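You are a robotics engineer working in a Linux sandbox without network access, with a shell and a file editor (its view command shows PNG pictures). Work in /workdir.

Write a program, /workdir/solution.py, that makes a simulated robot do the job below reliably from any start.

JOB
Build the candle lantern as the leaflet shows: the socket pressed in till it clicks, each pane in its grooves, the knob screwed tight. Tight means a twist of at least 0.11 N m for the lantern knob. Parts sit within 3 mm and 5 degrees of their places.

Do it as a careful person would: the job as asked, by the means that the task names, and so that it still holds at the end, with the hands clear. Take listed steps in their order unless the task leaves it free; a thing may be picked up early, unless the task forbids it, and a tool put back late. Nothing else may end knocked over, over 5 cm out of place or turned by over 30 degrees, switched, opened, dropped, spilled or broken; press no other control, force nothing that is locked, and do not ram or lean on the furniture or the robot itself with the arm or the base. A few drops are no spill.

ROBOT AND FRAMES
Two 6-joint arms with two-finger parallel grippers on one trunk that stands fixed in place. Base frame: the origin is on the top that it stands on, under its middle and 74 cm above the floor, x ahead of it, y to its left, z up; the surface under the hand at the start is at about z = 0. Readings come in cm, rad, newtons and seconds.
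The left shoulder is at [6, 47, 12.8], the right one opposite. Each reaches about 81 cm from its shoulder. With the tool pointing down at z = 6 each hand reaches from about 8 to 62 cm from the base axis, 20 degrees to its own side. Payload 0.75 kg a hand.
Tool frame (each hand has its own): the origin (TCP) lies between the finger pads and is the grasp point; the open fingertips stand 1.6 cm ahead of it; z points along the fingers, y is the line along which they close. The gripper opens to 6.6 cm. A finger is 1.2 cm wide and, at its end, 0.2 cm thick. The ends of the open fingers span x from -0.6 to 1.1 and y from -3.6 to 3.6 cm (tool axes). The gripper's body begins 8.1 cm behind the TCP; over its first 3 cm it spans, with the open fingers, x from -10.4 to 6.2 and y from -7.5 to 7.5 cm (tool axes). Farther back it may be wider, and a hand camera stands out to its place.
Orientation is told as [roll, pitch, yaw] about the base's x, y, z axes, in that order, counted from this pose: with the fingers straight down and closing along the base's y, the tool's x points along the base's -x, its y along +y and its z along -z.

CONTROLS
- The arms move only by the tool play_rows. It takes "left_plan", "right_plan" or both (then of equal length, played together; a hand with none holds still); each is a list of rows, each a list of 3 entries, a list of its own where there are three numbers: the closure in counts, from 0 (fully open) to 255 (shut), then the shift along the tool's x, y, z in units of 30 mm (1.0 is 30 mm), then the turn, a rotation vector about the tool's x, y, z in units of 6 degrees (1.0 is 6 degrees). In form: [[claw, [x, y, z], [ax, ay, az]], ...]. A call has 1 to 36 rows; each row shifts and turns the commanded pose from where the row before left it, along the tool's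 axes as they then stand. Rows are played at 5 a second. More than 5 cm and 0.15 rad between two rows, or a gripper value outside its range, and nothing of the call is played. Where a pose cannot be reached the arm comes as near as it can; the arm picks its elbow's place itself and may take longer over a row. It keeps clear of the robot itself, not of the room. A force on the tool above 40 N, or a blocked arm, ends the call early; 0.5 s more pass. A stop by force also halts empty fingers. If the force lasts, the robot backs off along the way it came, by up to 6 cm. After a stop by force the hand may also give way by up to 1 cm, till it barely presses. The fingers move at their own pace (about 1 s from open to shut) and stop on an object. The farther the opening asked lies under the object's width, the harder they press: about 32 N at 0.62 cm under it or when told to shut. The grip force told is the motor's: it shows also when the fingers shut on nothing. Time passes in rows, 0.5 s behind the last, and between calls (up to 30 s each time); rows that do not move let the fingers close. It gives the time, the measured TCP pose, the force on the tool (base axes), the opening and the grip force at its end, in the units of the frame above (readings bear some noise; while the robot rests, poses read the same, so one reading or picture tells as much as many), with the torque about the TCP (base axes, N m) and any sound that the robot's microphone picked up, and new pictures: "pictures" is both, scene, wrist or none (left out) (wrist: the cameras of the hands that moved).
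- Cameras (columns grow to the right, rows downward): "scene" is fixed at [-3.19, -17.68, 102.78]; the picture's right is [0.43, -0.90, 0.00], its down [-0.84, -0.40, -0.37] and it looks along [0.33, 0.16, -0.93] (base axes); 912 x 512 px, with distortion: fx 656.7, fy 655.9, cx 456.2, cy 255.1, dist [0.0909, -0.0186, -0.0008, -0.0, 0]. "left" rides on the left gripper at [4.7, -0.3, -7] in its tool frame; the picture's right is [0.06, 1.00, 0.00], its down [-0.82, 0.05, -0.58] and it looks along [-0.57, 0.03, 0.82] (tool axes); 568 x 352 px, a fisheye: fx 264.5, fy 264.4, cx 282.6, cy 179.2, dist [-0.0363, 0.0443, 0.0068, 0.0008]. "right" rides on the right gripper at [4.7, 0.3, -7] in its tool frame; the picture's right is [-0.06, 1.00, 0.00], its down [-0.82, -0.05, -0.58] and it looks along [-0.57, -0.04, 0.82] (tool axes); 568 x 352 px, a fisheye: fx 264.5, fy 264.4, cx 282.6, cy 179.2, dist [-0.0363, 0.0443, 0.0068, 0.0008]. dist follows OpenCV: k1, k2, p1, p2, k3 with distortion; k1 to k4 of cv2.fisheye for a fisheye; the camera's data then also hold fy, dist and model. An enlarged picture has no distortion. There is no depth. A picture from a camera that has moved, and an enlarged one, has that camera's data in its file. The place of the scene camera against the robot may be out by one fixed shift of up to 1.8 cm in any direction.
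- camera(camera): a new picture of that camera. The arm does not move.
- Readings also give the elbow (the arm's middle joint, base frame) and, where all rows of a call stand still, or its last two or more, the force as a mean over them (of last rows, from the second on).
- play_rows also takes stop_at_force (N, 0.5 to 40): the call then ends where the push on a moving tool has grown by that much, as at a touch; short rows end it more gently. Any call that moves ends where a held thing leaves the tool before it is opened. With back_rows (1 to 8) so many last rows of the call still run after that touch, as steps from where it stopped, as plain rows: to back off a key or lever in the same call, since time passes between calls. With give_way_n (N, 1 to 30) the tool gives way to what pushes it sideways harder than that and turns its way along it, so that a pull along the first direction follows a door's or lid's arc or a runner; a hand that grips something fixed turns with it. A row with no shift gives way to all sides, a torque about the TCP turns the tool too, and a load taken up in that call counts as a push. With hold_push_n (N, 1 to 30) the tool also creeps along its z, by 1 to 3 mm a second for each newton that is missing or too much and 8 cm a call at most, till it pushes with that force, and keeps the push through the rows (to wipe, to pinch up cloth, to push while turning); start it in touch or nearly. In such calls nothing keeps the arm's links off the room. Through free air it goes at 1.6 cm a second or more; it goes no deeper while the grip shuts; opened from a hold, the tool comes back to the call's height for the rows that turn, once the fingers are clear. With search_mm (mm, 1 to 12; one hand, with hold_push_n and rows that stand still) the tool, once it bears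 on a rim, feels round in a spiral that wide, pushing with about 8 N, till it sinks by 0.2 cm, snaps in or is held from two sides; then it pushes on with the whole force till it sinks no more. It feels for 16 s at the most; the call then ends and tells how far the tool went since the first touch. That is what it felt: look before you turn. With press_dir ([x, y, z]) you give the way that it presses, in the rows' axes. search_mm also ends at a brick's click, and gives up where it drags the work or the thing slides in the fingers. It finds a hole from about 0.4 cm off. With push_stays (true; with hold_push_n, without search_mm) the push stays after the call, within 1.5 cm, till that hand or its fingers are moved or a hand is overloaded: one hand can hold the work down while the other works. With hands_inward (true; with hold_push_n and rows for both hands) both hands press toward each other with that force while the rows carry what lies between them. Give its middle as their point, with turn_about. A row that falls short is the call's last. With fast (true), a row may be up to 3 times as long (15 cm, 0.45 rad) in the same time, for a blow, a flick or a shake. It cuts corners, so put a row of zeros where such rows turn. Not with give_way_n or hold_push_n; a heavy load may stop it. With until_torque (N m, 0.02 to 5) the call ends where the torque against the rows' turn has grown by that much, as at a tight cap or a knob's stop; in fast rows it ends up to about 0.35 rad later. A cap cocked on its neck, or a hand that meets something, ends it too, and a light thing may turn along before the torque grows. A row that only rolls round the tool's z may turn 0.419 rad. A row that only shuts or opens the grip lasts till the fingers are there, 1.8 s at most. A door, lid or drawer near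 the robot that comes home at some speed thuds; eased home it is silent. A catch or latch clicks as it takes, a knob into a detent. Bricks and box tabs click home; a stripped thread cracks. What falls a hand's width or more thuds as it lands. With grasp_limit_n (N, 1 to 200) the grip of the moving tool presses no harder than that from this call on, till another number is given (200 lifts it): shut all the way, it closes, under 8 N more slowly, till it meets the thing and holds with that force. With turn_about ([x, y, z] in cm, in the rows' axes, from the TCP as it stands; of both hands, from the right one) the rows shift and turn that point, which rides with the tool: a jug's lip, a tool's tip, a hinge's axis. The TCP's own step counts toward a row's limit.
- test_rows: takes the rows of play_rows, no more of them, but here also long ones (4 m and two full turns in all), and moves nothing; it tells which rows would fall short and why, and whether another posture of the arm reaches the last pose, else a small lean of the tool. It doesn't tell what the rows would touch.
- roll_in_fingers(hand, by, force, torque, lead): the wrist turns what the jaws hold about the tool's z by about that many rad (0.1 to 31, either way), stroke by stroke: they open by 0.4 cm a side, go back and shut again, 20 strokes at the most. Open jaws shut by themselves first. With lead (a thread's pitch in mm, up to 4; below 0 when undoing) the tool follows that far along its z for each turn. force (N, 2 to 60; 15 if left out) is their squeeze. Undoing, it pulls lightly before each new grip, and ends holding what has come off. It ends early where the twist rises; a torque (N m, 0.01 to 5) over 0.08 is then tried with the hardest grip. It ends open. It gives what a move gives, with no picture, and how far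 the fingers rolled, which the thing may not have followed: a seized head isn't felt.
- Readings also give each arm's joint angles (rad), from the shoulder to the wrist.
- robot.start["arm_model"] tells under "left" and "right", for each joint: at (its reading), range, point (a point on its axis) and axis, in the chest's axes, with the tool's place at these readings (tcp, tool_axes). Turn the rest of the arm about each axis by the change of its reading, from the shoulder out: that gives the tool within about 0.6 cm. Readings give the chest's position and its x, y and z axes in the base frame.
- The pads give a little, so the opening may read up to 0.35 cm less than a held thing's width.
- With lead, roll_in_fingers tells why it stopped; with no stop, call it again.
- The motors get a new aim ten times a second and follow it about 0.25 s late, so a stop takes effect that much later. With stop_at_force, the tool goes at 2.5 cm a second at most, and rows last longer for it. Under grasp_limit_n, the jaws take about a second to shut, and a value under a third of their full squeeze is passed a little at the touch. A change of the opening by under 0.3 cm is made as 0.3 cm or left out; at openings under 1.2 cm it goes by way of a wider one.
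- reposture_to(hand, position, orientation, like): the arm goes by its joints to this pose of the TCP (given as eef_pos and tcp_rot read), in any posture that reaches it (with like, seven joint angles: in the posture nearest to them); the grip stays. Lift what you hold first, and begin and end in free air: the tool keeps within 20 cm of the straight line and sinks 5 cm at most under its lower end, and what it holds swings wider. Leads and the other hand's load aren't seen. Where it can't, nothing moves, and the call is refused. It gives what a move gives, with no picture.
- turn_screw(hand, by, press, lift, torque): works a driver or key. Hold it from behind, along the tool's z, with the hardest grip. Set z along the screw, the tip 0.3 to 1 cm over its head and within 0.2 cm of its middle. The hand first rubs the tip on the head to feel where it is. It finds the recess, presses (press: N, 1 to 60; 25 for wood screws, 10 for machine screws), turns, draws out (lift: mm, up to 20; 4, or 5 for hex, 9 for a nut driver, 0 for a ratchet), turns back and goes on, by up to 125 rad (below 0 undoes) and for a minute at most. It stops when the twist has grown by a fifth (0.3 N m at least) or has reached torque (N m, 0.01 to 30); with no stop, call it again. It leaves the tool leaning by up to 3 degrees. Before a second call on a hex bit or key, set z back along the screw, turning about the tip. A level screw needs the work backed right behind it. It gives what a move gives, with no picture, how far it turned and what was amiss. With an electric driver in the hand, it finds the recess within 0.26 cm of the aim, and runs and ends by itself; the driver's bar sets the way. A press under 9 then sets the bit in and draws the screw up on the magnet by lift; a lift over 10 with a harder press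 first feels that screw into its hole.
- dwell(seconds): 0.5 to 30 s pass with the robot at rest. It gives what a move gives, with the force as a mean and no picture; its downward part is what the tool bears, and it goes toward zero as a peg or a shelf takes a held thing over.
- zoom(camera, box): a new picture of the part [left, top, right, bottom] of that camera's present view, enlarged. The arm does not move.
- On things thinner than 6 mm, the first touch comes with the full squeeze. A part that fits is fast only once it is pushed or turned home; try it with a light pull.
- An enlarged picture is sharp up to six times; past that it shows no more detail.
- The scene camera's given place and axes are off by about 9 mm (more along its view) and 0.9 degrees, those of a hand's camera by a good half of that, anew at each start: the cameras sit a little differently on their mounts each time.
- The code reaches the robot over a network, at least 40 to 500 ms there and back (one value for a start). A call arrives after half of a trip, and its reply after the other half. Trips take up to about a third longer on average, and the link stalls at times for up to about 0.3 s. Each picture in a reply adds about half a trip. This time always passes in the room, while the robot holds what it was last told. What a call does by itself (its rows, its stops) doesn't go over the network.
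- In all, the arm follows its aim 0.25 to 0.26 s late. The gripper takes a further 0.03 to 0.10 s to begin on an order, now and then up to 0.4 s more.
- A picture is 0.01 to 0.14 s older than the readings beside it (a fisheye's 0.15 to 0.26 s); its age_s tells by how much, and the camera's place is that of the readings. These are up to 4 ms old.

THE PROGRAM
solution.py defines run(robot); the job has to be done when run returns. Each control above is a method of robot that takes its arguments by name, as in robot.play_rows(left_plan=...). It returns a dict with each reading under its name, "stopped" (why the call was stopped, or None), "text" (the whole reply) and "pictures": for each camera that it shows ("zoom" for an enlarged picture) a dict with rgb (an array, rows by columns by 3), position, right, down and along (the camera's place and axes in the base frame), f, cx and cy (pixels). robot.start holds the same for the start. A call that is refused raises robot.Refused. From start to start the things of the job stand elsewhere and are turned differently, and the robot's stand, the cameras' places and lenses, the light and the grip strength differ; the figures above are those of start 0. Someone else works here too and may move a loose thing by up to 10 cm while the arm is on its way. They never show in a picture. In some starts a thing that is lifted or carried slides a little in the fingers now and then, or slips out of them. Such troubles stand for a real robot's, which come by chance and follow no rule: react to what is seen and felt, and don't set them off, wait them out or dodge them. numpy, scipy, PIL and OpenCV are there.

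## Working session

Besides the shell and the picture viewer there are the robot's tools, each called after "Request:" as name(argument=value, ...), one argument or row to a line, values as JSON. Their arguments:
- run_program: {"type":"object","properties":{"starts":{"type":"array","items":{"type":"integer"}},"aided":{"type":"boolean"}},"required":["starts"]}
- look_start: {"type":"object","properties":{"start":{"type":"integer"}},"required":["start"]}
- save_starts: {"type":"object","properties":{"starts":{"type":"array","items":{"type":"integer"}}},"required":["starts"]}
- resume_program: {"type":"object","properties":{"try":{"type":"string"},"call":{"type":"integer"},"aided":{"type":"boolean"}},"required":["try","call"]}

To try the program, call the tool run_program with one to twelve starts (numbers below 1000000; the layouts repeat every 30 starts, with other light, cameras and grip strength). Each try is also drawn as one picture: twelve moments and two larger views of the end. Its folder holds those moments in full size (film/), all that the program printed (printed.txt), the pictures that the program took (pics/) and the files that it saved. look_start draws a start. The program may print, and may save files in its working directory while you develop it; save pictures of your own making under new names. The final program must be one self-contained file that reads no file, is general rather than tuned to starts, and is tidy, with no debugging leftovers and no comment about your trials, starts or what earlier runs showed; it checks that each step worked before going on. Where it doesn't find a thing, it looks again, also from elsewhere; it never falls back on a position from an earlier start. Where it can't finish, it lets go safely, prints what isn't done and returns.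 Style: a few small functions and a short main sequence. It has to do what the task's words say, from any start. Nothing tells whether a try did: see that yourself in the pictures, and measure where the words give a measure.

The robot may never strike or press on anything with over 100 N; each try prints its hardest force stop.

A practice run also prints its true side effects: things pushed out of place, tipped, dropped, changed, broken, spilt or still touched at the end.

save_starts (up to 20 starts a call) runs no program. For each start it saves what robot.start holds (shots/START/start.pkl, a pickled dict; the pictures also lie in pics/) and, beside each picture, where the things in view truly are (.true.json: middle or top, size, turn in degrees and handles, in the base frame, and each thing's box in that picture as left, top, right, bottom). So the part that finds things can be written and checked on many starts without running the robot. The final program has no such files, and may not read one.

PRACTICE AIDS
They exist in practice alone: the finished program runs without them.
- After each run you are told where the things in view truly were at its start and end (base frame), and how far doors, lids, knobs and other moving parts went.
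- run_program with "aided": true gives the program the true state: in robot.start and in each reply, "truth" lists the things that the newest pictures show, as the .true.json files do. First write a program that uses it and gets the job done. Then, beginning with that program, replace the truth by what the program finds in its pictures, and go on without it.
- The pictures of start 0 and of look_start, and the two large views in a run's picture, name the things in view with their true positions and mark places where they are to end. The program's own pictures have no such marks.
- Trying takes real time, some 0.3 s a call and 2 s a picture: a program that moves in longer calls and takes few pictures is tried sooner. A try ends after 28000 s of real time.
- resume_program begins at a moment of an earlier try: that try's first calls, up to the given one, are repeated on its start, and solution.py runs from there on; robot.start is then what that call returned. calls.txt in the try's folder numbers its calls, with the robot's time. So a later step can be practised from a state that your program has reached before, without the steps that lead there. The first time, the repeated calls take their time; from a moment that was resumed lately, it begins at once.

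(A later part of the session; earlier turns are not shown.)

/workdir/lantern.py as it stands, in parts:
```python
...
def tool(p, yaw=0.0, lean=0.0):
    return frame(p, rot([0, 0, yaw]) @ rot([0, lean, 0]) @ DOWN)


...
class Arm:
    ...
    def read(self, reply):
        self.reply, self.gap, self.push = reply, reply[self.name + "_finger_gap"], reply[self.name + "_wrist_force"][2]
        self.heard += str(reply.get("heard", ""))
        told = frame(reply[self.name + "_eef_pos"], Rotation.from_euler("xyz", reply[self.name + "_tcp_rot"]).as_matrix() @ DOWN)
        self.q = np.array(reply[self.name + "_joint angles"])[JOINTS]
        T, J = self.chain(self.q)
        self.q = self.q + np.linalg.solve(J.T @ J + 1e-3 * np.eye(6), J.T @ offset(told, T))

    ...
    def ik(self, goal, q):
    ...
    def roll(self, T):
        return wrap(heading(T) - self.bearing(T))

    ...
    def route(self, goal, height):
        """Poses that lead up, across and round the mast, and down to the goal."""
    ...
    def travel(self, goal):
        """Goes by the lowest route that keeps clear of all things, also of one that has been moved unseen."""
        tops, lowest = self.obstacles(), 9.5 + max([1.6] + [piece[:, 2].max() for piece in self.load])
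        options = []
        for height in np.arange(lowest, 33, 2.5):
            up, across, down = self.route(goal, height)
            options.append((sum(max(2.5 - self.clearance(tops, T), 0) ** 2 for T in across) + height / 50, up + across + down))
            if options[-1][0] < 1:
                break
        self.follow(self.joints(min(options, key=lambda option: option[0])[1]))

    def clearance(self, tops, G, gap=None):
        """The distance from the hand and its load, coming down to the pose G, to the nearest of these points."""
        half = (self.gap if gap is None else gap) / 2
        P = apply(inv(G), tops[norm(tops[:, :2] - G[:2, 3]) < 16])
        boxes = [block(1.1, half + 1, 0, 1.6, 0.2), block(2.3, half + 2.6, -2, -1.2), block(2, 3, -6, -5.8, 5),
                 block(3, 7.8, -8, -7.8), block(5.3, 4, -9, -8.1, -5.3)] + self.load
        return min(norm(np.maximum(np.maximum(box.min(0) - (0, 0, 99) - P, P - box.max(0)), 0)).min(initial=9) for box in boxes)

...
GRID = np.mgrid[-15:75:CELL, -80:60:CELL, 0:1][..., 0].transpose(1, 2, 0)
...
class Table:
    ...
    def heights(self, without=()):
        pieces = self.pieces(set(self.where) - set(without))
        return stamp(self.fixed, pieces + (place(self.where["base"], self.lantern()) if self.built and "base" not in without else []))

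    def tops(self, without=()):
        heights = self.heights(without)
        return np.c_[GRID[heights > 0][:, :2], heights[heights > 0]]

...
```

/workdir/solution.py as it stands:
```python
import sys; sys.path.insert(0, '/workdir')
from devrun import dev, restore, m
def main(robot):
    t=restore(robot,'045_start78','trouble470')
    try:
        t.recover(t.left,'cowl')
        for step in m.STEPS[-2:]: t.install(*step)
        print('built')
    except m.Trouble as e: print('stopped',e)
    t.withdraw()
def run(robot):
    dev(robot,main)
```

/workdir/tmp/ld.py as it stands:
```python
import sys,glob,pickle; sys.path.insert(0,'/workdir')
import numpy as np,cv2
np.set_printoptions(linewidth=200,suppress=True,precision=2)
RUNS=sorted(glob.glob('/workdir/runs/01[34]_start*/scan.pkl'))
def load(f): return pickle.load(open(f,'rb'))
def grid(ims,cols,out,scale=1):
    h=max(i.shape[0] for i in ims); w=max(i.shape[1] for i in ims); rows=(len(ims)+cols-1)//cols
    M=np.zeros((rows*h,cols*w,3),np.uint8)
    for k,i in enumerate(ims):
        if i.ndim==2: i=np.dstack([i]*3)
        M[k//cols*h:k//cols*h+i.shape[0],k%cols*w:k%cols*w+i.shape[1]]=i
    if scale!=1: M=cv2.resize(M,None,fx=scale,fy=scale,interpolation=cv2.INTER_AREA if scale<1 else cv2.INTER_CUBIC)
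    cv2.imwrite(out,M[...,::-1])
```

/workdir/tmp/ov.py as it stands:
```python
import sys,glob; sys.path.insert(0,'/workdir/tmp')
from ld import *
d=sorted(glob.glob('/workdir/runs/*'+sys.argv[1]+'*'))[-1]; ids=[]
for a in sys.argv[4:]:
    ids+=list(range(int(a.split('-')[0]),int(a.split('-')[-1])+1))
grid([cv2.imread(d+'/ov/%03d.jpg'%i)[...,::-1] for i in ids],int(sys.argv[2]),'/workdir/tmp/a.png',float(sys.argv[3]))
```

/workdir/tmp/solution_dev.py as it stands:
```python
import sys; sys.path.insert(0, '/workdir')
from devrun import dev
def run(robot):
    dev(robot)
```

```bash
cd /workdir && cut -c1-190 runs/047_start78/log.txt | head -30; tail -4 runs/047_start78/log.txt | cut -c1-190; python tmp/ov.py 047_start78 3 0.7 1 2 3
```

```text
  0    0 TROUBLE cowl None left [ 9.57 16.47 22.28] 0.0
  0    0 SAVED trouble0 call 0
  2  915  push left miss [-0.03 -0.04 -0.23] F [0.1, 3.1, -3.0]
 10  932 SAVED cowl call 10
 10  932 PICK cowl left [-0.86 35.33  0.  ]
 13  939 fit#1 measure cowl p [-0.46 35.2   1.25] d [ 0.4  -0.14  1.25] [ 0.07 -0.   -0.  ] match 0.90 seen 1.00 f 967
 16  945  land left n 2 miss 0.032 dz 0.01
 17  945 fit#2 measure cowl p [-0.46 35.29  1.29] d [0.   0.09 0.04] [ 0.12  0.   -0.01] match 0.89 seen 0.80 f 852
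 18  946  push left miss [ 0.07 -0.05  0.03] F [-1.4, -0.4, 1.5]
 19  948  grip left 0.0 24.1 [-0.68 34.81  3.57]
 19  948 TROUBLE cowl Trouble('the hand is empty') left [-0.68 34.81  3.57] 0.0
 19  948 SAVED trouble19 call 19
 21  951  push left miss [-0.04 -0.06  0.21] F [0.7, 0.1, -2.5]
 24  955 PICK cowl left [-0.81 35.07  0.  ]
 27  960 fit#3 measure cowl p [-0.45 35.21  1.26] d [0.37 0.14 1.26] [ 0.05 -0.01  0.01] match 0.93 seen 1.00 f 966
 29  964  land left n 1 miss 0.027 dz -0.03
 30  964 fit#4 measure cowl p [-0.45 35.28  1.28] d [-0.01  0.06  0.02] [0.13 0.01 0.01] match 0.90 seen 0.80 f 847
 31  965  push left miss [ 0.06 -0.05  0.01] F [-0.1, -0.2, 2.4]
 32  967  grip left 0.0 24.9 [-0.65 34.79  3.61]
 32  967 TROUBLE cowl Trouble('the hand is empty') left [-0.65 34.79  3.61] 0.0
 32  967 SAVED trouble32 call 32
 34  969  push left miss [-0.1  -0.12  0.2 ] F [-0.5, -0.2, -2.9]
 37  974 PICK cowl left [-0.79 35.02  0.  ]
 40  979 fit#5 measure cowl p [-0.46 35.21  1.26] d [0.33 0.18 1.26] [ 0.06 -0.   -0.01] match 0.92 seen 1.00 f 962
 42  982  land left n 1 miss 0.049 dz -0.13
 43  982 fit#6 measure cowl p [-0.48 35.31  1.28] d [-0.02  0.1   0.02] [ 0.12 -0.   -0.01] match 0.86 seen 0.80 f 847
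 44  984  push left miss [ 0.12 -0.02  0.1 ] F [0.5, -0.5, 3.1]
 45  986  grip left 0.0 24.9 [-0.61 34.87  3.67]
 45  986 TROUBLE cowl Trouble('the hand is empty') left [-0.61 34.87  3.67] 0.0
 45  986 SAVED trouble45 call 45
140 1125 fit#20 measure cowl p [-0.47 35.31  1.25] d [ 0.01  0.11 -0.01] [ 0.14  0.01 -0.01] match 0.89 seen 0.81 f 852
141 1127  push left miss [-0.11 -0.05  0.01] F [-1.0, -0.7, 2.3]
142 1128  grip left 0.0 24.7 [-0.81 34.82  3.51]
142 1128 END real 307 cpu 7
```

View /workdir/tmp/a.png

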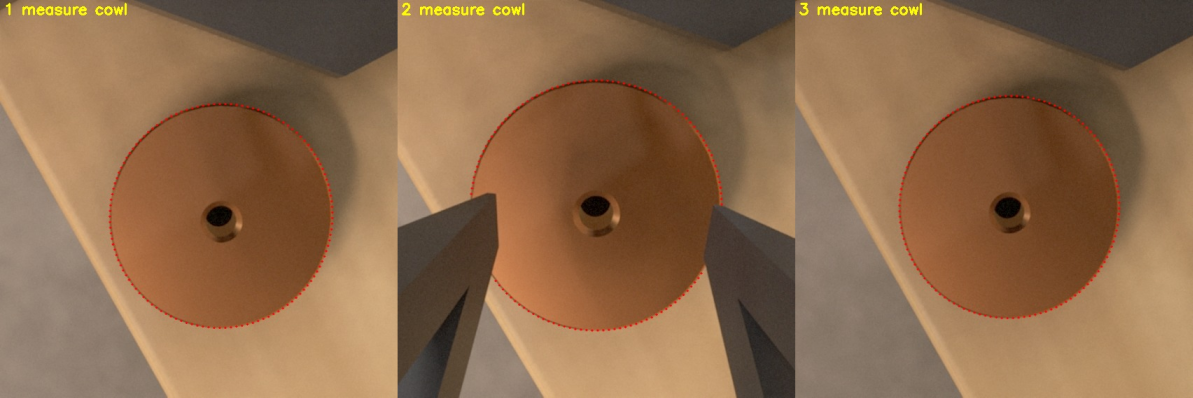

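```bash
cd /workdir; python - <<'E'
import lantern as m, pickle, numpy as np
np.set_printoptions(precision=2,suppress=True,linewidth=200)
t=pickle.load(open('runs/047_start78/state_trouble19.pkl','rb')); a=t.left
print(a.limits.T, a.q)
goal=m.tool((26,55,30),-m.QUARTER/2)
up,ac,dn=a.route(goal,11.1)
q=a.q
for T in up+ac+dn:
    r=a.ik(T,q); print(T[:3,3],r); 
    if r is None: break
    q=r
E
```

```text
[[-3.05 -1.82  0.03 -3.05 -1.83 -3.05]
 [ 3.05  1.22  3.11  3.05  2.2   3.05]] [ 2.13 -0.23  2.57 -0.04  1.14  0.03]
[-0.68 34.81  4.68] [ 2.13 -0.26  2.55 -0.04  1.19  0.04]
[-0.68 34.81  6.38] [ 2.13 -0.31  2.52 -0.04  1.27  0.04]
[-0.68 34.81  8.29] [ 2.13 -0.36  2.49 -0.04  1.35  0.04]
[-0.68 34.81  9.99] [ 2.13 -0.39  2.45 -0.04  1.43  0.04]
[-0.68 34.81 11.1 ] [ 2.13 -0.41  2.42 -0.04  1.47  0.04]
[ 0.24 35.26 11.89] [ 2.09 -0.46  2.43 -0.04  1.51  0.04]
[ 1.1  34.87 12.92] [ 2.02 -0.47  2.4  -0.04  1.56  0.04]
[ 2.51 34.24 14.16] [ 1.91 -0.49  2.37 -0.04  1.6   0.03]
[ 4.83 33.17 15.58] [ 1.75 -0.51  2.32 -0.06  1.63 -0.04]
[ 9.38 32.78 17.15] [ 1.44 -0.52  2.27 -0.08  1.65 -0.11]
[16.02 35.26 18.82] [ 0.98 -0.53  2.22 -0.09  1.68 -0.21]
[20.99 40.53 20.55] [ 0.53 -0.54  2.16 -0.1   1.7  -0.36]
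[23.15 45.38 22.28] [ 0.22 -0.54  2.1  -0.11  1.72 -0.54]
[23.91 48.8  23.95] [ 0.01 -0.53  2.04 -0.1   1.74 -0.74]
[24.13 51.05 25.52] [-0.14 -0.53  1.98 -0.08  1.76 -0.91]
[24.14 52.45 26.94] [-0.24 -0.52  1.92 -0.05  1.79 -1.07]
[23.96 53.24 28.18] [-0.29 -0.51  1.87 -0.05  1.82 -1.11]
[24.88 54.15 29.21] [-0.32 -0.47  1.81 -0.05  1.84 -1.11]
[26. 55. 30.] [-0.34 -0.42  1.74 -0.05  1.86 -1.11]
```

```bash
cd /workdir && python - <<'E'
import lantern as m, pickle, numpy as np, glob
np.set_printoptions(precision=2,suppress=True,linewidth=200)
for f in sorted(glob.glob('runs/047_start78/state_trouble*.pkl')):
  t=pickle.load(open(f,'rb')); a=t.left
  goal=m.tool((26,55,30),-m.QUARTER/2)
  for h in (11.1,21.1):
    up,ac,dn=a.route(goal,h)
    q=a.q; ok=True
    for T in up+ac+dn:
        r=a.ik(T,q)
        if r is None: print(f,h,'fail',T[:3,3],q,a.roll(a.T)); break
        q=r
  print(f,'%.2f'%a.roll(a.T),a.q,a.T[:3,2])
E
```

```text
runs/047_start78/state_trouble0.pkl 0.12 [ 1.48 -0.15  1.76 -0.04  1.56  0.15] [-0.   -0.01 -1.  ]
runs/047_start78/state_trouble101.pkl -0.01 [ 2.13 -0.23  2.57 -0.03  1.14  0.03] [ 0.14  0.26 -0.96]
runs/047_start78/state_trouble116.pkl -0.02 [ 2.13 -0.23  2.57 -0.04  1.14  0.04] [ 0.15  0.26 -0.96]
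runs/047_start78/state_trouble129.pkl -0.00 [ 2.13 -0.22  2.57 -0.04  1.14  0.05] [ 0.15  0.26 -0.95]
runs/047_start78/state_trouble19.pkl -0.03 [ 2.13 -0.23  2.57 -0.04  1.14  0.03] [ 0.15  0.25 -0.96]
runs/047_start78/state_trouble32.pkl -0.03 [ 2.12 -0.23  2.57 -0.04  1.14  0.04] [ 0.15  0.25 -0.96]
runs/047_start78/state_trouble45.pkl -0.02 [ 2.13 -0.23  2.57 -0.04  1.14  0.05] [ 0.16  0.25 -0.95]
runs/047_start78/state_trouble60.pkl -0.02 [ 2.13 -0.22  2.57 -0.04  1.13  0.04] [ 0.15  0.26 -0.95]
runs/047_start78/state_trouble74.pkl -0.01 [ 2.12 -0.23  2.57 -0.03  1.14  0.04] [ 0.15  0.26 -0.96]
runs/047_start78/state_trouble88.pkl -0.00 [ 2.12 -0.23  2.57 -0.03  1.13  0.04] [ 0.14  0.25 -0.96]
```

```bash
cd /workdir && python - <<'E'
import lantern as m, pickle, numpy as np, glob
np.set_printoptions(precision=2,suppress=True,linewidth=200)
t=pickle.load(open('runs/047_start78/state_trouble129.pkl','rb')); a=t.left
goal=m.tool((26,55,30),-m.QUARTER/2); tops=t.tops()
for h in np.arange(11.1,33,2.5):
    up,ac,dn=a.route(goal,h)
    q=a.q; msg=''
    for T in up+ac+dn:
        r=a.ik(T,q)
        if r is None: msg=('fail',T[:3,3],q); break
        q=r
    print(h,'%.1f'%sum(max(2.5 - a.clearance(tops, T), 0) ** 2 for T in ac),msg)
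H=t.heights(); 
for x in range(0,90,4): print('%4.0f '%m.GRID[x,0,0],''.join('%3d'%H[x,y] if H[x,y] else '  .' for y in range(170,280,3)))
E
```

```text
11.1 29.6 
13.6 24.2 
16.1 21.6 
18.6 16.8 
21.1 14.7 
23.6 11.3 
26.1 8.2 
28.6 5.3 
31.1 0.0 ('fail', array([-0.73, 34.87, 31.1 ]), array([ 2.12, -0.48,  1.84, -0.04,  2.13,  0.05]))
 -15   27 27 27 27 27 27 27 27 27 27 27 27 27 27 27 27 27 27 27 27 27 27 27 27 27 27 27 27 27 27 27 27 27 27 27 27 27
 -13   27 27 27 27 27 27 27 27 27 27 27 27 27 27 27 27 27 27 27 27 27 27 27 27 27 27 27 27 27 27 27 27 27 27 27 27 27
 -11   21 21 21 21 21 21 21 21 21 21 21 21 21 21 21 21 21 21 21 21 21 21 21 21 22 23 24 26 27 27 27 27 27 27 27 27 27
  -9   15 15 15 15 15 15 15 15 15 15 15 15 15 15 15 15 15 15 15 15 15 15 15 15 16 17 19 22 25 27 27 27 27 27 27 27 27
  -7    9  9  9  9  9  9  9  9  9  9  9  9  9  9  9  9  9  9  9  9  9  9  9  9 10 11 14 18 21 26 27 27 27 27 27 27 27
  -5    3  3  3  3  3  3  3  3  3  3  3  3  3  3  3  3  3  3  3  3  3  3  3  3  4  7 11 15 20 24 27 27 27 27 27 27 27
  -3    .  .  .  .  .  .  .  .  .  .  .  .  .  .  .  .  .  .  .  .  2  2  .  .  1  6 10 15 19 24 27 27 27 27 27 27 27
  -1    1  .  .  .  .  .  .  .  .  .  .  .  .  .  .  .  .  .  .  2  2  2  2  2  5  8 11 16 20 25 27 27 27 27 27 27 27
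   1    2  .  .  .  .  .  .  .  .  .  .  .  .  .  .  .  .  .  .  2  2  2  2  5  9 12 15 19 22 26 27 27 27 27 27 27 27
   3    .  .  .  .  .  .  .  .  .  .  .  .  .  .  .  .  .  .  .  .  .  1  5  9 12 16 19 23 26 27 27 27 27 27 27 27 27
   5    .  .  .  .  .  .  .  .  .  .  .  .  .  .  .  .  .  .  .  .  .  .  4  9 13 18 22 26 27 27 27 27 27 27 27 27 27
   7    .  .  .  .  .  .  . 13 13  .  .  .  .  .  .  .  .  .  .  .  .  .  4  9 13 18 22 27 27 27 27 27 27 27 27 27 27
   9    .  .  .  .  .  . 11 13 13 13 13  .  .  .  .  .  .  .  .  .  .  .  4  9 13 16 20 23 26 27 27 27 27 27 27 27 27
  11    .  .  .  .  . 11 13 13 13 13 13 13 13  .  .  .  .  .  .  .  .  .  3  6  9 12 15 18 20 22 25 27 27 27 27 27 27
  13    .  .  .  . 11 13 13 13 15 15 13 13 13 11  .  .  .  .  .  .  .  .  .  2  5  8 11 13 15 17 21 24 27 27 27 27 27
  15    .  .  .  . 13 13 13 13 15 15 13 13 11  .  .  .  .  .  .  .  .  .  .  .  1  4  6  8 10 14 17 22 26 27 27 27 27
  17    .  .  .  .  . 13 13 13 13 13 13 13  .  .  .  .  .  .  .  .  .  .  .  .  .  .  1  3  7 12 16 21 25 27 27 27 27
  19    .  .  .  .  .  .  . 13 13 13 13  .  .  .  .  .  .  .  .  .  .  .  .  .  .  .  .  3  7 12 16 21 25 27 27 27 27
  21    .  .  .  .  .  .  .  .  . 11  .  .  .  .  .  .  .  .  .  .  .  .  .  .  .  .  .  4  8 12 17 21 26 27 27 27 27
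  23    .  .  .  .  .  .  .  .  .  .  .  .  .  .  .  .  .  .  .  .  .  .  .  .  .  .  .  3  7 12 16 21 25 27 27 27 27
  25    .  .  .  .  .  .  .  .  .  2  2  2  2  2  2  2  2  2  2  2  2  2  .  .  .  .  .  3  7 12 16 21 25 27 27 27 27
  27    .  .  .  .  .  .  .  .  .  2  2  2  2  2  2  2  2  2  2  2  2  2  .  .  .  .  .  3  7 12 16 21 25 27 27 27 27
  29    .  .  .  .  .  .  .  .  .  .  .  .  .  .  .  .  .  .  .  .  .  .  .  .  .  .  .  3  7 11 15 20 24 27 27 27 27
```

```bash
cd /workdir && python - <<'E'
s=open('lantern.py').read()
a='''            options.append((sum(max(2.5 - self.clearance(tops, T), 0) ** 2 for T in across) + height / 50, up + across + down))
'''
assert a in s
s=s.replace(a,'''            cost = sum(max(2.5 - self.clearance(tops, T), 0) ** 2 for T in across) + height / 50
            options.append((cost + 8 * any(self.ik(T, self.q) is None for T in up[-1:]), up + across + down))
''')
open('lantern.py','w').write(s)
E
cp lantern.py tmp/lantern_v7.py; cp tmp/solution_dev.py solution.py; python -c "import devrun" && rm -rf ov log.txt
```

```text
(no output)
```

Request:
run_program(
  starts=[89,90,91,92,93,94,95,96,97,98],
)

```text
start 89: the program ran to its end; ended at 1199 s after 549 calls; force stops 0; side effects: none; picture: runs/048_start89/film.png
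truly, at the start (base frame, cm): lantern base middle [16.4, -12.4, 1.1], turned 8.0 degrees; votive candle middle [44.0, 13.7, 2.9], turned -62.0 degrees; grooved post middle [20.5, 18.9, 5.5], turned 90.0 degrees; amber pane middle [33.5, 18.8, 4.4], turned 0.0 degrees; grooved post middle [20.5, 14.3, 5.5], turned 90.0 degrees; amber pane middle [33.5, 14.4, 4.4], turned 0.0 degrees; grooved post middle [20.5, 9.7, 5.5], turned 90.0 degrees; amber pane middle [33.5, 9.8, 4.4], turned 0.0 degrees; grooved post middle [20.5, 5.1, 5.5], turned 90.0 degrees; amber pane middle [33.5, 5.0, 4.4], turned 0.0 degrees; crown frame middle [20.2, -26.8, 0.9], turned 96.0 degrees; lantern roof middle [35.9, -46.2, 3.4], turned -105.0 degrees; copper cowl middle [38.9, -22.8, 0.8], turned 81.0 degrees; candle socket middle [8.2, 6.5, 1.3], turned -167.0 degrees; lantern knob middle [32.6, -33.0, 1.2], turned 153.0 degrees; lantern leaflet middle [55.3, -25.9, 13.3], turned -87.0 degrees
truly, at the end (base frame, cm): lantern base middle [7.6, 20.1, 1.1], turned 47.0 degrees; votive candle middle [7.7, 20.0, 4.3], turned 167.0 degrees; grooved post middle [13.3, 20.3, 6.0], turned 138.0 degrees; amber pane middle [10.6, 17.3, 6.1], turned -133.0 degrees; grooved post middle [7.4, 25.7, 6.0], turned -133.0 degrees; amber pane middle [10.4, 23.0, 6.1], turned -43.0 degrees; grooved post middle [2.0, 19.9, 6.0], turned -44.0 degrees; amber pane middle [4.8, 22.8, 6.1], turned -134.0 degrees; grooved post middle [7.8, 14.4, 6.0], turned 47.0 degrees; amber pane middle [4.9, 17.1, 6.1], turned -44.0 degrees; crown frame middle [7.7, 20.1, 11.1], turned 47.0 degrees; lantern roof middle [7.7, 20.1, 14.7], turned -43.0 degrees; copper cowl middle [7.8, 20.0, 16.5], turned 7.0 degrees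; candle socket middle [7.6, 20.1, 2.3], turned -149.0 degrees; lantern knob middle [7.7, 20.1, 18.4], turned -166.0 degrees; thumb nut middle [37.0, 53.0, 0.8], turned -90.0 degrees
The lantern is built.

start 90: the program ran to its end; ended at 1247 s after 549 calls; force stops 0; side effects: none; picture: runs/048_start90/film.png
truly, at the start (base frame, cm): lantern base middle [18.2, 2.6, 1.1], turned 154.0 degrees; votive candle middle [35.5, 5.1, 2.9], turned -1.0 degrees; grooved post middle [25.5, 33.9, 5.5], turned 90.0 degrees; amber pane middle [38.5, 33.8, 4.4], turned 0.0 degrees; grooved post middle [25.5, 29.3, 5.5], turned 90.0 degrees; amber pane middle [38.5, 29.4, 4.4], turned 0.0 degrees; grooved post middle [25.5, 24.7, 5.5], turned 90.0 degrees; amber pane middle [38.5, 24.8, 4.4], turned 0.0 degrees; grooved post middle [25.5, 20.1, 5.5], turned 90.0 degrees; amber pane middle [38.5, 20.0, 4.4], turned 0.0 degrees; crown frame middle [23.9, -26.3, 0.9], turned 60.0 degrees; lantern roof middle [24.3, -43.8, 3.4], turned -69.0 degrees; copper cowl middle [43.4, -26.4, 0.8], turned -65.0 degrees; candle socket middle [30.5, -2.5, 1.3], turned 53.0 degrees; lantern knob middle [37.2, -7.0, 1.2], turned 24.0 degrees; lantern leaflet middle [62.1, 1.4, 13.3], turned -89.0 degrees
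truly, at the end (base frame, cm): lantern base middle [12.5, 17.3, 1.1], turned 148.0 degrees; votive candle middle [12.5, 17.2, 4.3], turned -107.0 degrees; grooved post middle [11.2, 22.8, 6.0], turned -123.0 degrees; amber pane middle [14.6, 20.6, 6.1], turned -33.0 degrees; grooved post middle [6.9, 16.0, 6.0], turned -32.0 degrees; amber pane middle [9.1, 19.4, 6.1], turned -123.0 degrees; grooved post middle [13.7, 11.7, 6.0], turned 58.0 degrees; amber pane middle [10.3, 13.9, 6.1], turned -32.0 degrees; crown frame middle [12.5, 17.3, 11.1], turned 58.0 degrees; lantern roof middle [12.5, 17.2, 14.7], turned -32.0 degrees; copper cowl middle [12.5, 17.2, 16.5], turned -23.0 degrees; candle socket middle [12.5, 17.3, 2.3], turned 89.0 degrees; lantern knob middle [12.5, 17.2, 18.4], turned 0.0 degrees; pouring pan middle [26.5, 59.0, 1.1], turned -90.0 degrees; wick bridge middle [34.5, 59.0, 0.8], turned -90.0 degrees; thumb nut middle [42.0, 61.0, 0.8], turned -90.0 degrees
cowl: the cowl is not where it was
The lantern is built.

start 91: the program ran to its end; ended at 1446 s after 622 calls; force stops 0; side effects: none; picture: runs/048_start91/film.png
truly, at the start (base frame, cm): lantern base middle [48.2, -49.7, 1.1], turned -88.0 degrees; votive candle middle [39.0, -6.4, 2.9], turned 11.0 degrees; grooved post middle [25.5, 18.9, 5.5], turned 90.0 degrees; amber pane middle [38.5, 18.8, 4.4], turned 0.0 degrees; grooved post middle [25.5, 14.3, 5.5], turned 90.0 degrees; amber pane middle [38.5, 14.4, 4.4], turned 0.0 degrees; grooved post middle [25.5, 9.7, 5.5], turned 90.0 degrees; amber pane middle [38.5, 9.8, 4.4], turned 0.0 degrees; grooved post middle [25.5, 5.1, 5.5], turned 90.0 degrees; amber pane middle [38.5, 5.0, 4.4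], turned 0.0 degrees; crown frame middle [32.9, -21.3, 0.9], turned -152.0 degrees; lantern roof middle [21.4, -59.9, 3.4], turned 9.0 degrees; copper cowl middle [19.5, -24.2, 0.8], turned -115.0 degrees; candle socket middle [23.7, -6.0, 1.3], turned -11.0 degrees; lantern knob middle [16.4, -14.4, 1.2], turned 37.0 degrees; lantern leaflet middle [60.1, -15.7, 13.3], turned -86.0 degrees
truly, at the end (base frame, cm): lantern base middle [12.5, 17.4, 1.1], turned -37.0 degrees; votive candle middle [12.5, 17.4, 4.3], turned -54.0 degrees; grooved post middle [18.1, 18.1, 6.0], turned 143.0 degrees; amber pane middle [15.6, 14.9, 6.1], turned -128.0 degrees; grooved post middle [11.7, 23.0, 6.0], turned -128.0 degrees; amber pane middle [14.9, 20.5, 6.1], turned -38.0 degrees; grooved post middle [6.9, 16.6, 6.0], turned -38.0 degrees; amber pane middle [9.3, 19.8, 6.1], turned -128.0 degrees; grooved post middle [13.2, 11.8, 6.0], turned 53.0 degrees; amber pane middle [10.1, 14.2, 6.1], turned -38.0 degrees; crown frame middle [12.5, 17.4, 11.1], turned -127.0 degrees; lantern roof middle [12.5, 17.3, 14.7], turned 143.0 degrees; copper cowl middle [12.6, 17.3, 16.5], turned -118.0 degrees; candle socket middle [12.5, 17.4, 2.3], turned -53.0 degrees; lantern knob middle [12.5, 17.3, 18.4], turned -14.0 degrees; pouring pan middle [26.5, 44.0, 1.1], turned -90.0 degrees
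socket: the socket is not where it was
The lantern is built.

start 92: the program ran to its end; ended at 1317 s after 545 calls; force stops 0; side effects: none; picture: runs/048_start92/film.png
truly, at the start (base frame, cm): lantern base middle [13.4, -10.7, 1.1], turned -26.0 degrees; votive candle middle [14.3, 15.8, 2.9], turned 174.0 degrees; grooved post middle [20.5, 28.9, 5.5], turned 90.0 degrees; amber pane middle [33.5, 28.8, 4.4], turned 0.0 degrees; grooved post middle [20.5, 24.3, 5.5], turned 90.0 degrees; amber pane middle [33.5, 24.4, 4.4], turned 0.0 degrees; grooved post middle [20.5, 19.7, 5.5], turned 90.0 degrees; amber pane middle [33.5, 19.8, 4.4], turned 0.0 degrees; grooved post middle [20.5, 15.1, 5.5], turned 90.0 degrees; amber pane middle [33.5, 15.0, 4.4], turned 0.0 degrees; crown frame middle [26.3, -31.1, 0.9], turned 89.0 degrees; lantern roof middle [24.2, -52.2, 3.4], turned 75.0 degrees; copper cowl middle [30.0, 1.3, 0.8], turned -170.0 degrees; candle socket middle [21.2, 9.3, 1.3], turned 129.0 degrees; lantern knob middle [31.5, -11.3, 1.2], turned -145.0 degrees; lantern leaflet middle [50.9, -8.5, 13.3], turned -93.0 degrees
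truly, at the end (base frame, cm): lantern base middle [1.4, 21.4, 1.1], turned -57.0 degrees; votive candle middle [1.4, 21.4, 4.3], turned 73.0 degrees; grooved post middle [7.0, 20.3, 6.0], turned 124.0 degrees; amber pane middle [3.6, 18.0, 6.1], turned -147.0 degrees; grooved post middle [2.6, 27.0, 6.0], turned -147.0 degrees; amber pane middle [4.8, 23.6, 6.1], turned -57.0 degrees; grooved post middle [-4.1, 22.6, 6.0], turned -57.0 degrees; amber pane middle [-0.7, 24.8, 6.1], turned -147.0 degrees; grooved post middle [0.3, 15.8, 6.0], turned 34.0 degrees; amber pane middle [-1.9, 19.2, 6.1], turned -57.0 degrees; crown frame middle [1.5, 21.4, 11.1], turned 123.0 degrees; lantern roof middle [1.5, 21.4, 14.7], turned 122.0 degrees; copper cowl middle [1.5, 21.3, 16.5], turned 145.0 degrees; candle socket middle [1.4, 21.4, 2.3], turned 92.0 degrees; lantern knob middle [1.5, 21.4, 18.4], turned -174.0 degrees; wick bridge middle [29.5, 54.0, 0.8], turned -90.0 degrees
socket: a part slipped from the fingers
pane 3: the pane 3 does not go in
The lantern is built.

start 93: the program ran to its end; ended at 1287 s after 585 calls; force stops 0; side effects: none; picture: runs/048_start93/film.png
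truly, at the start (base frame, cm): lantern base middle [30.7, -12.0, 1.1], turned 115.0 degrees; votive candle middle [33.2, 38.6, 2.9], turned -40.0 degrees; grooved post middle [20.5, 33.9, 5.5], turned 90.0 degrees; amber pane middle [33.5, 33.8, 4.4], turned 0.0 degrees; grooved post middle [20.5, 29.3, 5.5], turned 90.0 degrees; amber pane middle [33.5, 29.4, 4.4], turned 0.0 degrees; grooved post middle [20.5, 24.7, 5.5], turned 90.0 degrees; amber pane middle [33.5, 24.8, 4.4], turned 0.0 degrees; grooved post middle [20.5, 20.1, 5.5], turned 90.0 degrees; amber pane middle [33.5, 20.0, 4.4], turned 0.0 degrees; crown frame middle [11.5, -14.1, 0.9], turned -41.0 degrees; lantern roof middle [24.4, -38.7, 3.4], turned -85.0 degrees; copper cowl middle [33.5, -28.5, 0.8], turned 96.0 degrees; candle socket middle [24.0, 4.3, 1.3], turned -17.0 degrees; lantern knob middle [9.3, -32.8, 1.2], turned 13.0 degrees; lantern leaflet middle [55.3, -6.4, 13.3], turned -90.0 degrees
truly, at the end (base frame, cm): lantern base middle [7.7, 20.2, 1.1], turned 48.0 degrees; grooved post middle [8.0, 14.6, 6.0], turned 48.0 degrees; amber pane middle [5.0, 17.3, 6.1], turned -43.0 degrees; grooved post middle [13.4, 20.5, 6.0], turned 138.0 degrees; amber pane middle [10.7, 17.5, 6.1], turned -133.0 degrees; grooved post middle [7.5, 25.9, 6.0], turned -132.0 degrees; amber pane middle [10.5, 23.2, 6.1], turned -43.0 degrees; grooved post middle [2.1, 20.0, 6.0], turned -43.0 degrees; amber pane middle [4.8, 23.0, 6.1], turned -133.0 degrees; crown frame middle [7.8, 20.2, 11.1], turned -43.0 degrees; lantern roof middle [7.8, 20.2, 14.7], turned -42.0 degrees; copper cowl middle [7.8, 20.1, 16.5], turned 128.0 degrees; candle socket middle [7.7, 20.2, 2.3], turned -29.0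 degrees; lantern knob middle [7.8, 20.2, 18.4], turned -39.0 degrees; wick bridge middle [29.5, 59.0, 0.8], turned -90.0 degrees; pouring pan middle [21.5, 59.0, 1.1], turned -90.0 degrees
The lantern is built.

start 94: the program ran to its end; ended at 1282 s after 546 calls; force stops 0; side effects: none; picture: runs/048_start94/film.png
truly, at the start (base frame, cm): lantern base middle [22.2, -14.4, 1.1], turned 99.0 degrees; votive candle middle [34.4, -3.2, 2.9], turned 43.0 degrees; grooved post middle [20.5, 18.9, 5.5], turned 90.0 degrees; amber pane middle [33.5, 18.8, 4.4], turned 0.0 degrees; grooved post middle [20.5, 14.3, 5.5], turned 90.0 degrees; amber pane middle [33.5, 14.4, 4.4], turned 0.0 degrees; grooved post middle [20.5, 9.7, 5.5], turned 90.0 degrees; amber pane middle [33.5, 9.8, 4.4], turned 0.0 degrees; grooved post middle [20.5, 5.1, 5.5], turned 90.0 degrees; amber pane middle [33.5, 5.0, 4.4], turned 0.0 degrees; crown frame middle [-0.7, -27.3, 0.9], turned 57.0 degrees; lantern roof middle [27.7, -54.4, 3.4], turned -14.0 degrees; copper cowl middle [39.5, -21.3, 0.8], turned -54.0 degrees; candle socket middle [41.7, 8.0, 1.3], turned -90.0 degrees; lantern knob middle [34.2, -34.0, 1.2], turned 46.0 degrees; lantern leaflet middle [56.2, -18.9, 13.3], turned -85.0 degrees
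truly, at the end (base frame, cm): lantern base middle [8.0, 20.5, 1.1], turned -137.0 degrees; votive candle middle [8.0, 20.4, 4.3], turned -49.0 degrees; grooved post middle [8.2, 26.1, 6.0], turned -137.0 degrees; amber pane middle [11.0, 23.2, 6.1], turned -48.0 degrees; grooved post middle [2.3, 20.7, 6.0], turned -48.0 degrees; amber pane middle [5.3, 23.5, 6.1], turned -138.0 degrees; grooved post middle [7.7, 14.8, 6.0], turned 42.0 degrees; amber pane middle [5.0, 17.8, 6.1], turned -48.0 degrees; grooved post middle [13.6, 20.2, 6.0], turned 132.0 degrees; amber pane middle [10.7, 17.5, 6.1], turned -138.0 degrees; crown frame middle [8.0, 20.5, 11.1], turned -48.0 degrees; lantern roof middle [8.0, 20.5, 14.7], turned 133.0 degrees; copper cowl middle [8.0, 20.4, 16.5], turned -70.0 degrees; candle socket middle [8.0, 20.5, 2.3], turned -9.0 degrees; lantern knob middle [8.0, 20.5, 18.4], turned 82.0 degrees; wick bridge middle [29.5, 44.0, 0.8], turned -90.0 degrees
The lantern is built.

start 95: the program ran to its end; ended at 1292 s after 577 calls; force stops 0; side effects: none; picture: runs/048_start95/film.png
truly, at the start (base frame, cm): lantern base middle [18.6, -13.2, 1.1], turned -173.0 degrees; votive candle middle [27.8, 34.6, 2.9], turned 137.0 degrees; grooved post middle [25.5, 28.9, 5.5], turned 90.0 degrees; amber pane middle [38.5, 28.8, 4.4], turned 0.0 degrees; grooved post middle [25.5, 24.3, 5.5], turned 90.0 degrees; amber pane middle [38.5, 24.4, 4.4], turned 0.0 degrees; grooved post middle [25.5, 19.7, 5.5], turned 90.0 degrees; amber pane middle [38.5, 19.8, 4.4], turned 0.0 degrees; grooved post middle [25.5, 15.1, 5.5], turned 90.0 degrees; amber pane middle [38.5, 15.0, 4.4], turned 0.0 degrees; crown frame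 middle [33.8, -37.8, 0.9], turned 157.0 degrees; lantern roof middle [58.5, -35.0, 3.4], turned 93.0 degrees; copper cowl middle [37.0, -16.7, 0.8], turned 6.0 degrees; candle socket middle [41.2, -2.3, 1.3], turned -170.0 degrees; lantern knob middle [21.3, -26.8, 1.2], turned 92.0 degrees; lantern leaflet middle [57.5, 0.4, 13.3], turned -89.0 degrees
truly, at the end (base frame, cm): lantern base middle [12.1, 17.4, 1.1], turned 145.0 degrees; votive candle middle [12.1, 17.4, 4.3], turned -121.0 degrees; grooved post middle [13.0, 11.8, 6.0], turned 55.0 degrees; amber pane middle [9.8, 14.1, 6.1], turned -35.0 degrees; grooved post middle [17.7, 18.4, 6.0], turned 144.0 degrees; amber pane middle [15.3, 15.1, 6.1], turned -125.0 degrees; grooved post middle [11.1, 23.0, 6.0], turned -125.0 degrees; amber pane middle [14.4, 20.7, 6.1], turned -35.0 degrees; grooved post middle [6.5, 16.4, 6.0], turned -35.0 degrees; amber pane middle [8.8, 19.8, 6.1], turned -125.0 degrees; crown frame middle [12.1, 17.4, 11.1], turned -125.0 degrees; lantern roof middle [12.1, 17.4, 14.7], turned 56.0 degrees; copper cowl middle [12.1, 17.4, 16.5], turned 5.0 degrees; candle socket middle [12.1, 17.4, 2.3], turned -157.0 degrees; lantern knob middle [12.1, 17.4, 18.4], turned 66.0 degrees; pouring pan middle [26.5, 54.0, 1.1], turned -90.0 degrees
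post 2: the post 2 does not go in
post 2: the post 2 does not go in
The lantern is built.

start 96: the program ran to its end; ended at 1503 s after 630 calls; force stops 0; side effects: none; picture: runs/048_start96/film.png
truly, at the start (base frame, cm): lantern base middle [34.8, -6.7, 1.1], turned -54.0 degrees; votive candle middle [11.0, -9.4, 2.9], turned -94.0 degrees; grooved post middle [20.5, 28.9, 5.5], turned 90.0 degrees; amber pane middle [33.5, 28.8, 4.4], turned 0.0 degrees; grooved post middle [20.5, 24.3, 5.5], turned 90.0 degrees; amber pane middle [33.5, 24.4, 4.4], turned 0.0 degrees; grooved post middle [20.5, 19.7, 5.5], turned 90.0 degrees; amber pane middle [33.5, 19.8, 4.4], turned 0.0 degrees; grooved post middle [20.5, 15.1, 5.5], turned 90.0 degrees; amber pane middle [33.5, 15.0, 4.4], turned 0.0 degrees; crown frame middle [21.2, -31.5, 0.9], turned -102.0 degrees; lantern roof middle [28.0, -50.0, 3.4], turned -52.0 degrees; copper cowl middle [21.5, -2.3, 0.8], turned 29.0 degrees; candle socket middle [21.7, -13.4, 1.3], turned -38.0 degrees; lantern knob middle [38.8, -32.8, 1.2], turned -135.0 degrees; lantern leaflet middle [54.6, -10.6, 13.3], turned -92.0 degrees
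truly, at the end (base frame, cm): lantern base middle [7.6, 19.1, 1.1], turned 48.0 degrees; votive candle middle [7.6, 19.1, 4.3], turned 164.0 degrees; grooved post middle [7.2, 24.8, 6.0], turned -132.0 degrees; amber pane middle [10.3, 22.0, 6.1], turned -42.0 degrees; grooved post middle [1.9, 18.8, 6.0], turned -42.0 degrees; amber pane middle [4.5, 21.8, 6.1], turned -132.0 degrees; grooved post middle [7.9, 13.4, 6.0], turned 48.0 degrees; amber pane middle [4.9, 16.1, 6.1], turned -42.0 degrees; grooved post middle [13.2, 19.4, 6.0], turned 138.0 degrees; amber pane middle [10.5, 16.4, 6.1], turned -132.0 degrees; crown frame middle [7.6, 19.1, 11.1], turned -132.0 degrees; lantern roof middle [7.6, 19.0, 14.7], turned 48.0 degrees; copper cowl middle [7.6, 19.0, 16.5], turned 23.0 degrees; candle socket middle [7.6, 19.1, 2.3], turned -8.0 degrees; lantern knob middle [7.6, 19.0, 18.4], turned -77.0 degrees; wick bridge middle [29.5, 54.0, 0.8], turned -90.0 degrees
post 2: the post 2 does not go in
The lantern is built.

start 97: the program ran to its end; ended at 1042 s after 555 calls; force stops 0; side effects: none; picture: runs/048_start97/film.png
truly, at the start (base frame, cm): lantern base middle [15.8, -21.0, 1.1], turned -107.0 degrees; votive candle middle [29.6, -5.2, 2.9], turned 155.0 degrees; grooved post middle [25.5, 13.9, 5.5], turned 90.0 degrees; amber pane middle [38.5, 13.8, 4.4], turned 0.0 degrees; grooved post middle [25.5, 9.3, 5.5], turned 90.0 degrees; amber pane middle [38.5, 9.4, 4.4], turned 0.0 degrees; grooved post middle [25.5, 4.7, 5.5], turned 90.0 degrees; amber pane middle [38.5, 4.8, 4.4], turned 0.0 degrees; grooved post middle [25.5, 0.1, 5.5], turned 90.0 degrees; amber pane middle [38.5, 0.0, 4.4], turned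 0.0 degrees; crown frame middle [22.5, -39.7, 0.9], turned 31.0 degrees; lantern roof middle [39.4, -53.7, 3.4], turned 19.0 degrees; copper cowl middle [31.9, -19.4, 0.8], turned 154.0 degrees; candle socket middle [14.6, 14.8, 1.3], turned 97.0 degrees; lantern knob middle [55.4, -52.0, 1.2], turned 21.0 degrees; lantern leaflet middle [61.0, -19.5, 13.3], turned -86.0 degrees
truly, at the end (base frame, cm): lantern base middle [6.3, 20.8, 1.1], turned 47.0 degrees; votive candle middle [6.3, 20.7, 4.3], turned 128.0 degrees; grooved post middle [0.6, 20.5, 6.0], turned -43.0 degrees; amber pane middle [3.3, 23.4, 6.1], turned -133.0 degrees; grooved post middle [6.5, 15.1, 6.0], turned 47.0 degrees; amber pane middle [3.6, 17.8, 6.1], turned -43.0 degrees; grooved post middle [11.9, 21.0, 6.0], turned 139.0 degrees; amber pane middle [9.2, 18.0, 6.1], turned -133.0 degrees; grooved post middle [6.0, 26.4, 6.0], turned -132.0 degrees; amber pane middle [39.1, 3.4, 2.6], turned 0.0 degrees; crown frame middle [22.5, -39.7, 0.9], turned 31.0 degrees; lantern roof middle [39.4, -53.7, 3.4], turned 19.0 degrees; copper cowl middle [31.9, -19.4, 0.8], turned 154.0 degrees; candle socket middle [6.3, 20.8, 2.3], turned 82.0 degrees; lantern knob middle [55.4, -52.0, 1.2], turned 21.0 degrees; mould base middle [30.5, 67.0, 7.6], turned -90.0 degrees
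pane 3: the pane 3 does not go in
pane 3: the pane 3 does not go in
pane 3: the pane 3 does not go in
pane 4: the pane 4 does not go in
pane 4: the pane 4 does not go in
pane 4: the pane 4 does not go in
pane 4: the pane 4 does not go in
pane 4: the pane 4 does not go in
pane 4: the pane 4 does not go in
pane 4: the pane 4 does not go in
pane 4: the pane 4 does not go in
pane 4: the pane 4 does not go in
pane 4: the pane 4 does not go in
Stopped: the pane 4 does not go in. Not done: pane 4, crown, roof, cowl, knob

start 98: the program ran to its end; ended at 126 s after 50 calls; force stops 0; side effects: none; picture: runs/048_start98/film.png
truly, at the start (base frame, cm): lantern base middle [30.3, -16.0, 1.1], turned 107.0 degrees; votive candle middle [26.2, -3.4, 2.9], turned 102.0 degrees; grooved post middle [20.5, 18.9, 5.5], turned 90.0 degrees; amber pane middle [33.5, 18.8, 4.4], turned 0.0 degrees; grooved post middle [20.5, 14.3, 5.5], turned 90.0 degrees; amber pane middle [33.5, 14.4, 4.4], turned 0.0 degrees; grooved post middle [20.5, 9.7, 5.5], turned 90.0 degrees; amber pane middle [33.5, 9.8, 4.4], turned 0.0 degrees; grooved post middle [20.5, 5.1, 5.5], turned 90.0 degrees; amber pane middle [33.5, 5.0, 4.4], turned 0.0 degrees; crown frame middle [25.1, -32.1, 0.9], turned 174.0 degrees; lantern roof middle [21.5, -57.0, 3.4], turned 122.0 degrees; copper cowl middle [37.0, -49.3, 0.8], turned 107.0 degrees; candle socket middle [13.1, -16.7, 1.3], turned -62.0 degrees; lantern knob middle [11.0, -23.0, 1.2], turned 7.0 degrees; lantern leaflet middle [56.1, -25.7, 13.3], turned -89.0 degrees
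truly, at the end (base frame, cm): lantern base middle [30.3, -16.0, 1.1], turned 107.0 degrees; votive candle middle [26.2, -3.4, 2.9], turned 102.0 degrees; grooved post middle [20.5, 18.9, 5.5], turned 90.0 degrees; amber pane middle [33.5, 18.8, 4.4], turned 0.0 degrees; grooved post middle [20.5, 14.3, 5.5], turned 90.0 degrees; amber pane middle [33.5, 14.4, 4.4], turned 0.0 degrees; grooved post middle [20.5, 9.7, 5.5], turned 90.0 degrees; amber pane middle [33.5, 9.8, 4.4], turned 0.0 degrees; grooved post middle [20.5, 5.1, 5.5], turned 90.0 degrees; amber pane middle [33.5, 5.0, 4.4], turned 0.0 degrees; crown frame middle [25.1, -32.1, 0.9], turned 174.0 degrees; lantern roof middle [21.5, -57.0, 3.4], turned 122.0 degrees; copper cowl middle [37.0, -49.3, 0.8], turned 107.0 degrees; candle socket middle [13.1, -16.7, 1.3], turned -62.0 degrees; lantern knob middle [11.0, -23.0, 1.2], turned 7.0 degrees; thumb nut middle [37.0, 53.0, 0.8], turned -90.0 degrees
Stopped: no sight of the panes. Not done: socket, candle, post 1, post 2, post 3, post 4, pane 1, pane 2, pane 3, pane 4, crown, roof, cowl, knob
```

```bash
cd /workdir && python tmp/sum.py 048 | cut -c1-1500 | grep -v "start9[0134]\|start89"; cut -c1-220 runs/048_start98/log.txt | tail -14
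```

```text
048_start92 |base |sockR !!@75 'a part slipped from the fingers') right [21.19 9.44 4.94] 0.0 |sockR |sock snap -0.14 |cand -0.15 |post1 -0.18 |post2 -0.18 |post3 -0.11 |post4 -0.12 L0.01 |pane1 -0.01 L0.02 |pane2 -0.10 L0.04 |pane3 MISS@317(9.40,0.11) !!@318 'the pane 3 does not go in') left [-0.8 24.96 19.02] 0.18 -0.06 L0.06 |pane4 -0.11 L0.01 |crowR |crow -0.02 flat |roofR |roof -0.01 flat |cowl -0.07 |knobR |knob -0.08 r7.50 r7.50 r7.50 r7.50 r7.50 r1.83S r0.48S flat flat 545 1317 END real 1485 cpu 78
048_start95 |baseR |base |sockR |sock snap -0.14 |cand -0.12 |post1 -0.08 |post2 MISS@188(0.97,0.25) !!@189 'the post 2 does not go in') left [18.58 19.21 13.18] 1.53 MISS@200(0.96,0.22) !!@201 'the post 2 does not go in') left [18.46 19.27 13.06] 1.53 -0.07 |post3 -0.01 |post4 -0.11 L0.04 |pane1 -0.05 L0.02 |pane2 -0.04 L0.03 |pane3 -0.09 L0.04 |pane4 -0.09 L0.02 |crowR |crow -0.01 flat |roofR |roof 0.00 flat |cowlR |cowl -0.12 |knobR |knob -0.10 r7.50 r7.50 r7.50 r7.50 r7.50 r1.78S r0.14S flat flat 577 1292 END real 1455 cpu 80
048_start96 |base |sockR |sock -0.03 snap |candR |cand -0.17 |post1 -0.19 |post2 MISS@198(0.99,0.39) !!@199 'the post 2 does not go in') left [ 2.29 19.48 13.12] 1.52 -0.11 |post3 -0.16 |post4 -0.12 L0.03 |pane1 -0.06 L0.04 |pane2 -0.05 L0.03 |pane3 0.00 L0.02 |pane4 0.03 L0.25 PINCH3 L0.03 |cowl |crowR |crow 0.05 flat |cowl |roofR |roof 0.02 flat |cowl -0.11 |knobR |knob -0.12 r7.50 r7.50 r7.50 r7.50 r7.50 r2.18S r0.22S flat flat 630 1503 END real 1812 cpu 80
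048_start97 |sock |baseR |base |sock snap -0.21 |candR |cand -0.10 |post1 -0.12 |post2 -0.12 |post3 -0.17 |post4 -0.15 L0.03 |pane1 0.01 L0.04 |pane2 -0.07 L0.11 |pane3 MISS@363(8.60,0.42) !!@364 'the pane 3 does not go in') left [ 9.85 18.19 19.55] 0.19 MISS@381(8.62,0.55) !!@382 'the pane 3 does not go in') left [ 9.81 18.13 19.5 ] 0.19 MISS@394(8.52,0.40) !!@395 'the pane 3 does not go in') left [ 9.99 18.24 19.38] 0.19 0.01 L0.04 |pane4 MISS@439(7.81,0.34) !!@440 'the pane 4 does not go in') left [ 9.21 23.8 20.52] 0.19 MISS@454(8.07,0.64) !!@455 'the pane 4 does not go in') left [ 9.36 23.66 20.06] 0.19 MISS@465(8.43,0.29) !!@466 'the pane 4 does not go in') left [ 9.46 23.64 19.51] 0.19 MISS@477(8.42,0.39) !!@478 'the pane 4 does not go in') left [ 9.5 23.55 19.63] 0.19 MISS@487(8.56,0.31) !!@488 'the pane 4 does not go in') left [ 9.65 23.57 19.09] 0.19 MISS@496(8.59,0.44) !!@497 'the pane 4 does not go in') left [ 9.44 23.57 18.89] 0.19 MISS@511(8.51,0.41) !!@512 'the pane 4 does not go in') left [ 9.39 23.7 19.08] 0.19 MISS@525(8.54,0.43) !!@526 'the pane 4 does not go in') left [ 9.15 23.56 19.57] 0.19 MISS@538(8.61,0.46) !!@539 'the pane 4 does not go in') left [ 9.16 23.56 19.52] 0.19 MISS@549(8.57,0.40) 555 1042 END real 1063 cpu 86
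048_start98 50  126 END real 244 cpu 37
 40   81 fit#8 measure roof p [ 21.96 -56.88  -0.04] d [ 0.08 -0.01 -0.04] [0.36 0.23 0.05] match 0.98 seen 1.00 f 626
 40   81  lean right [-1.06 -0.11 -4.09]
 43   94  lean left [-0.76  1.    0.  ]
 43   94 RACK posts was [20.44 10.72] now [20.49 11.72] 0.1 0.83 0.62 0.63 0.86 0.62 0.63 0.87 0.63 0.62
 43   94 fit#9 mr  p [20.38 11.23 -0.05] d [-3.06  0.51 -0.05] [-1.29  0.26 -0.04] match 0.87 seen 1.00 f 270
 45   96  lean left [-0.78  1.   -0.31]
 45   96 RACK posts was [20.49 11.72] now [20.47 11.71] -0.1 0.92 0.66 0.60 0.87 0.66 0.62 0.89 0.66 0.63
 45   96 fit#10 mr  p [20.44 11.71 -0.06] d [-0.05 -0.01  0.08] [-0.01  0.02  0.08] match 0.92 seen 1.00 f 290
 45   96 where {'posts': [20.4, 11.6], 'panes': [33.6, 11.0], 'base': [30.2, -16.0], 'socket': [12.4, -16.1], 'candle': [26.1, -3.8], 'crown': [24.9, -32.0], 'roof': [21.6, -56.7], 'cowl': [37.0, -48.6], 'knob': [10.9, -
 47  115 RACK posts was [20.43 11.62] now [20.46 11.73] -0.2 0.91 0.64 0.63 0.87 0.64 0.65 0.87 0.66 0.63
 47  115 fit#11 mr  p [20.46 11.73 -0.05] d [ 0.02  0.11 -0.05] [-0.   -0.1   0.21] match 0.91 seen 1.00 f 291
 49  118 RACK panes was [33.6  11.02] now [33.6  11.02] -0.2 0.39 0.30 0.31 0.24 0.22 0.31 0.41 0.29 0.30
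 49  118 fit#12 mr  p [33.71 11.91  0.8 ] d [-2.89  0.91  0.8 ] [ 0.78 -0.65 -0.16] match 0.41 seen 1.00 f 328
 50  126 END real 244 cpu 37
```

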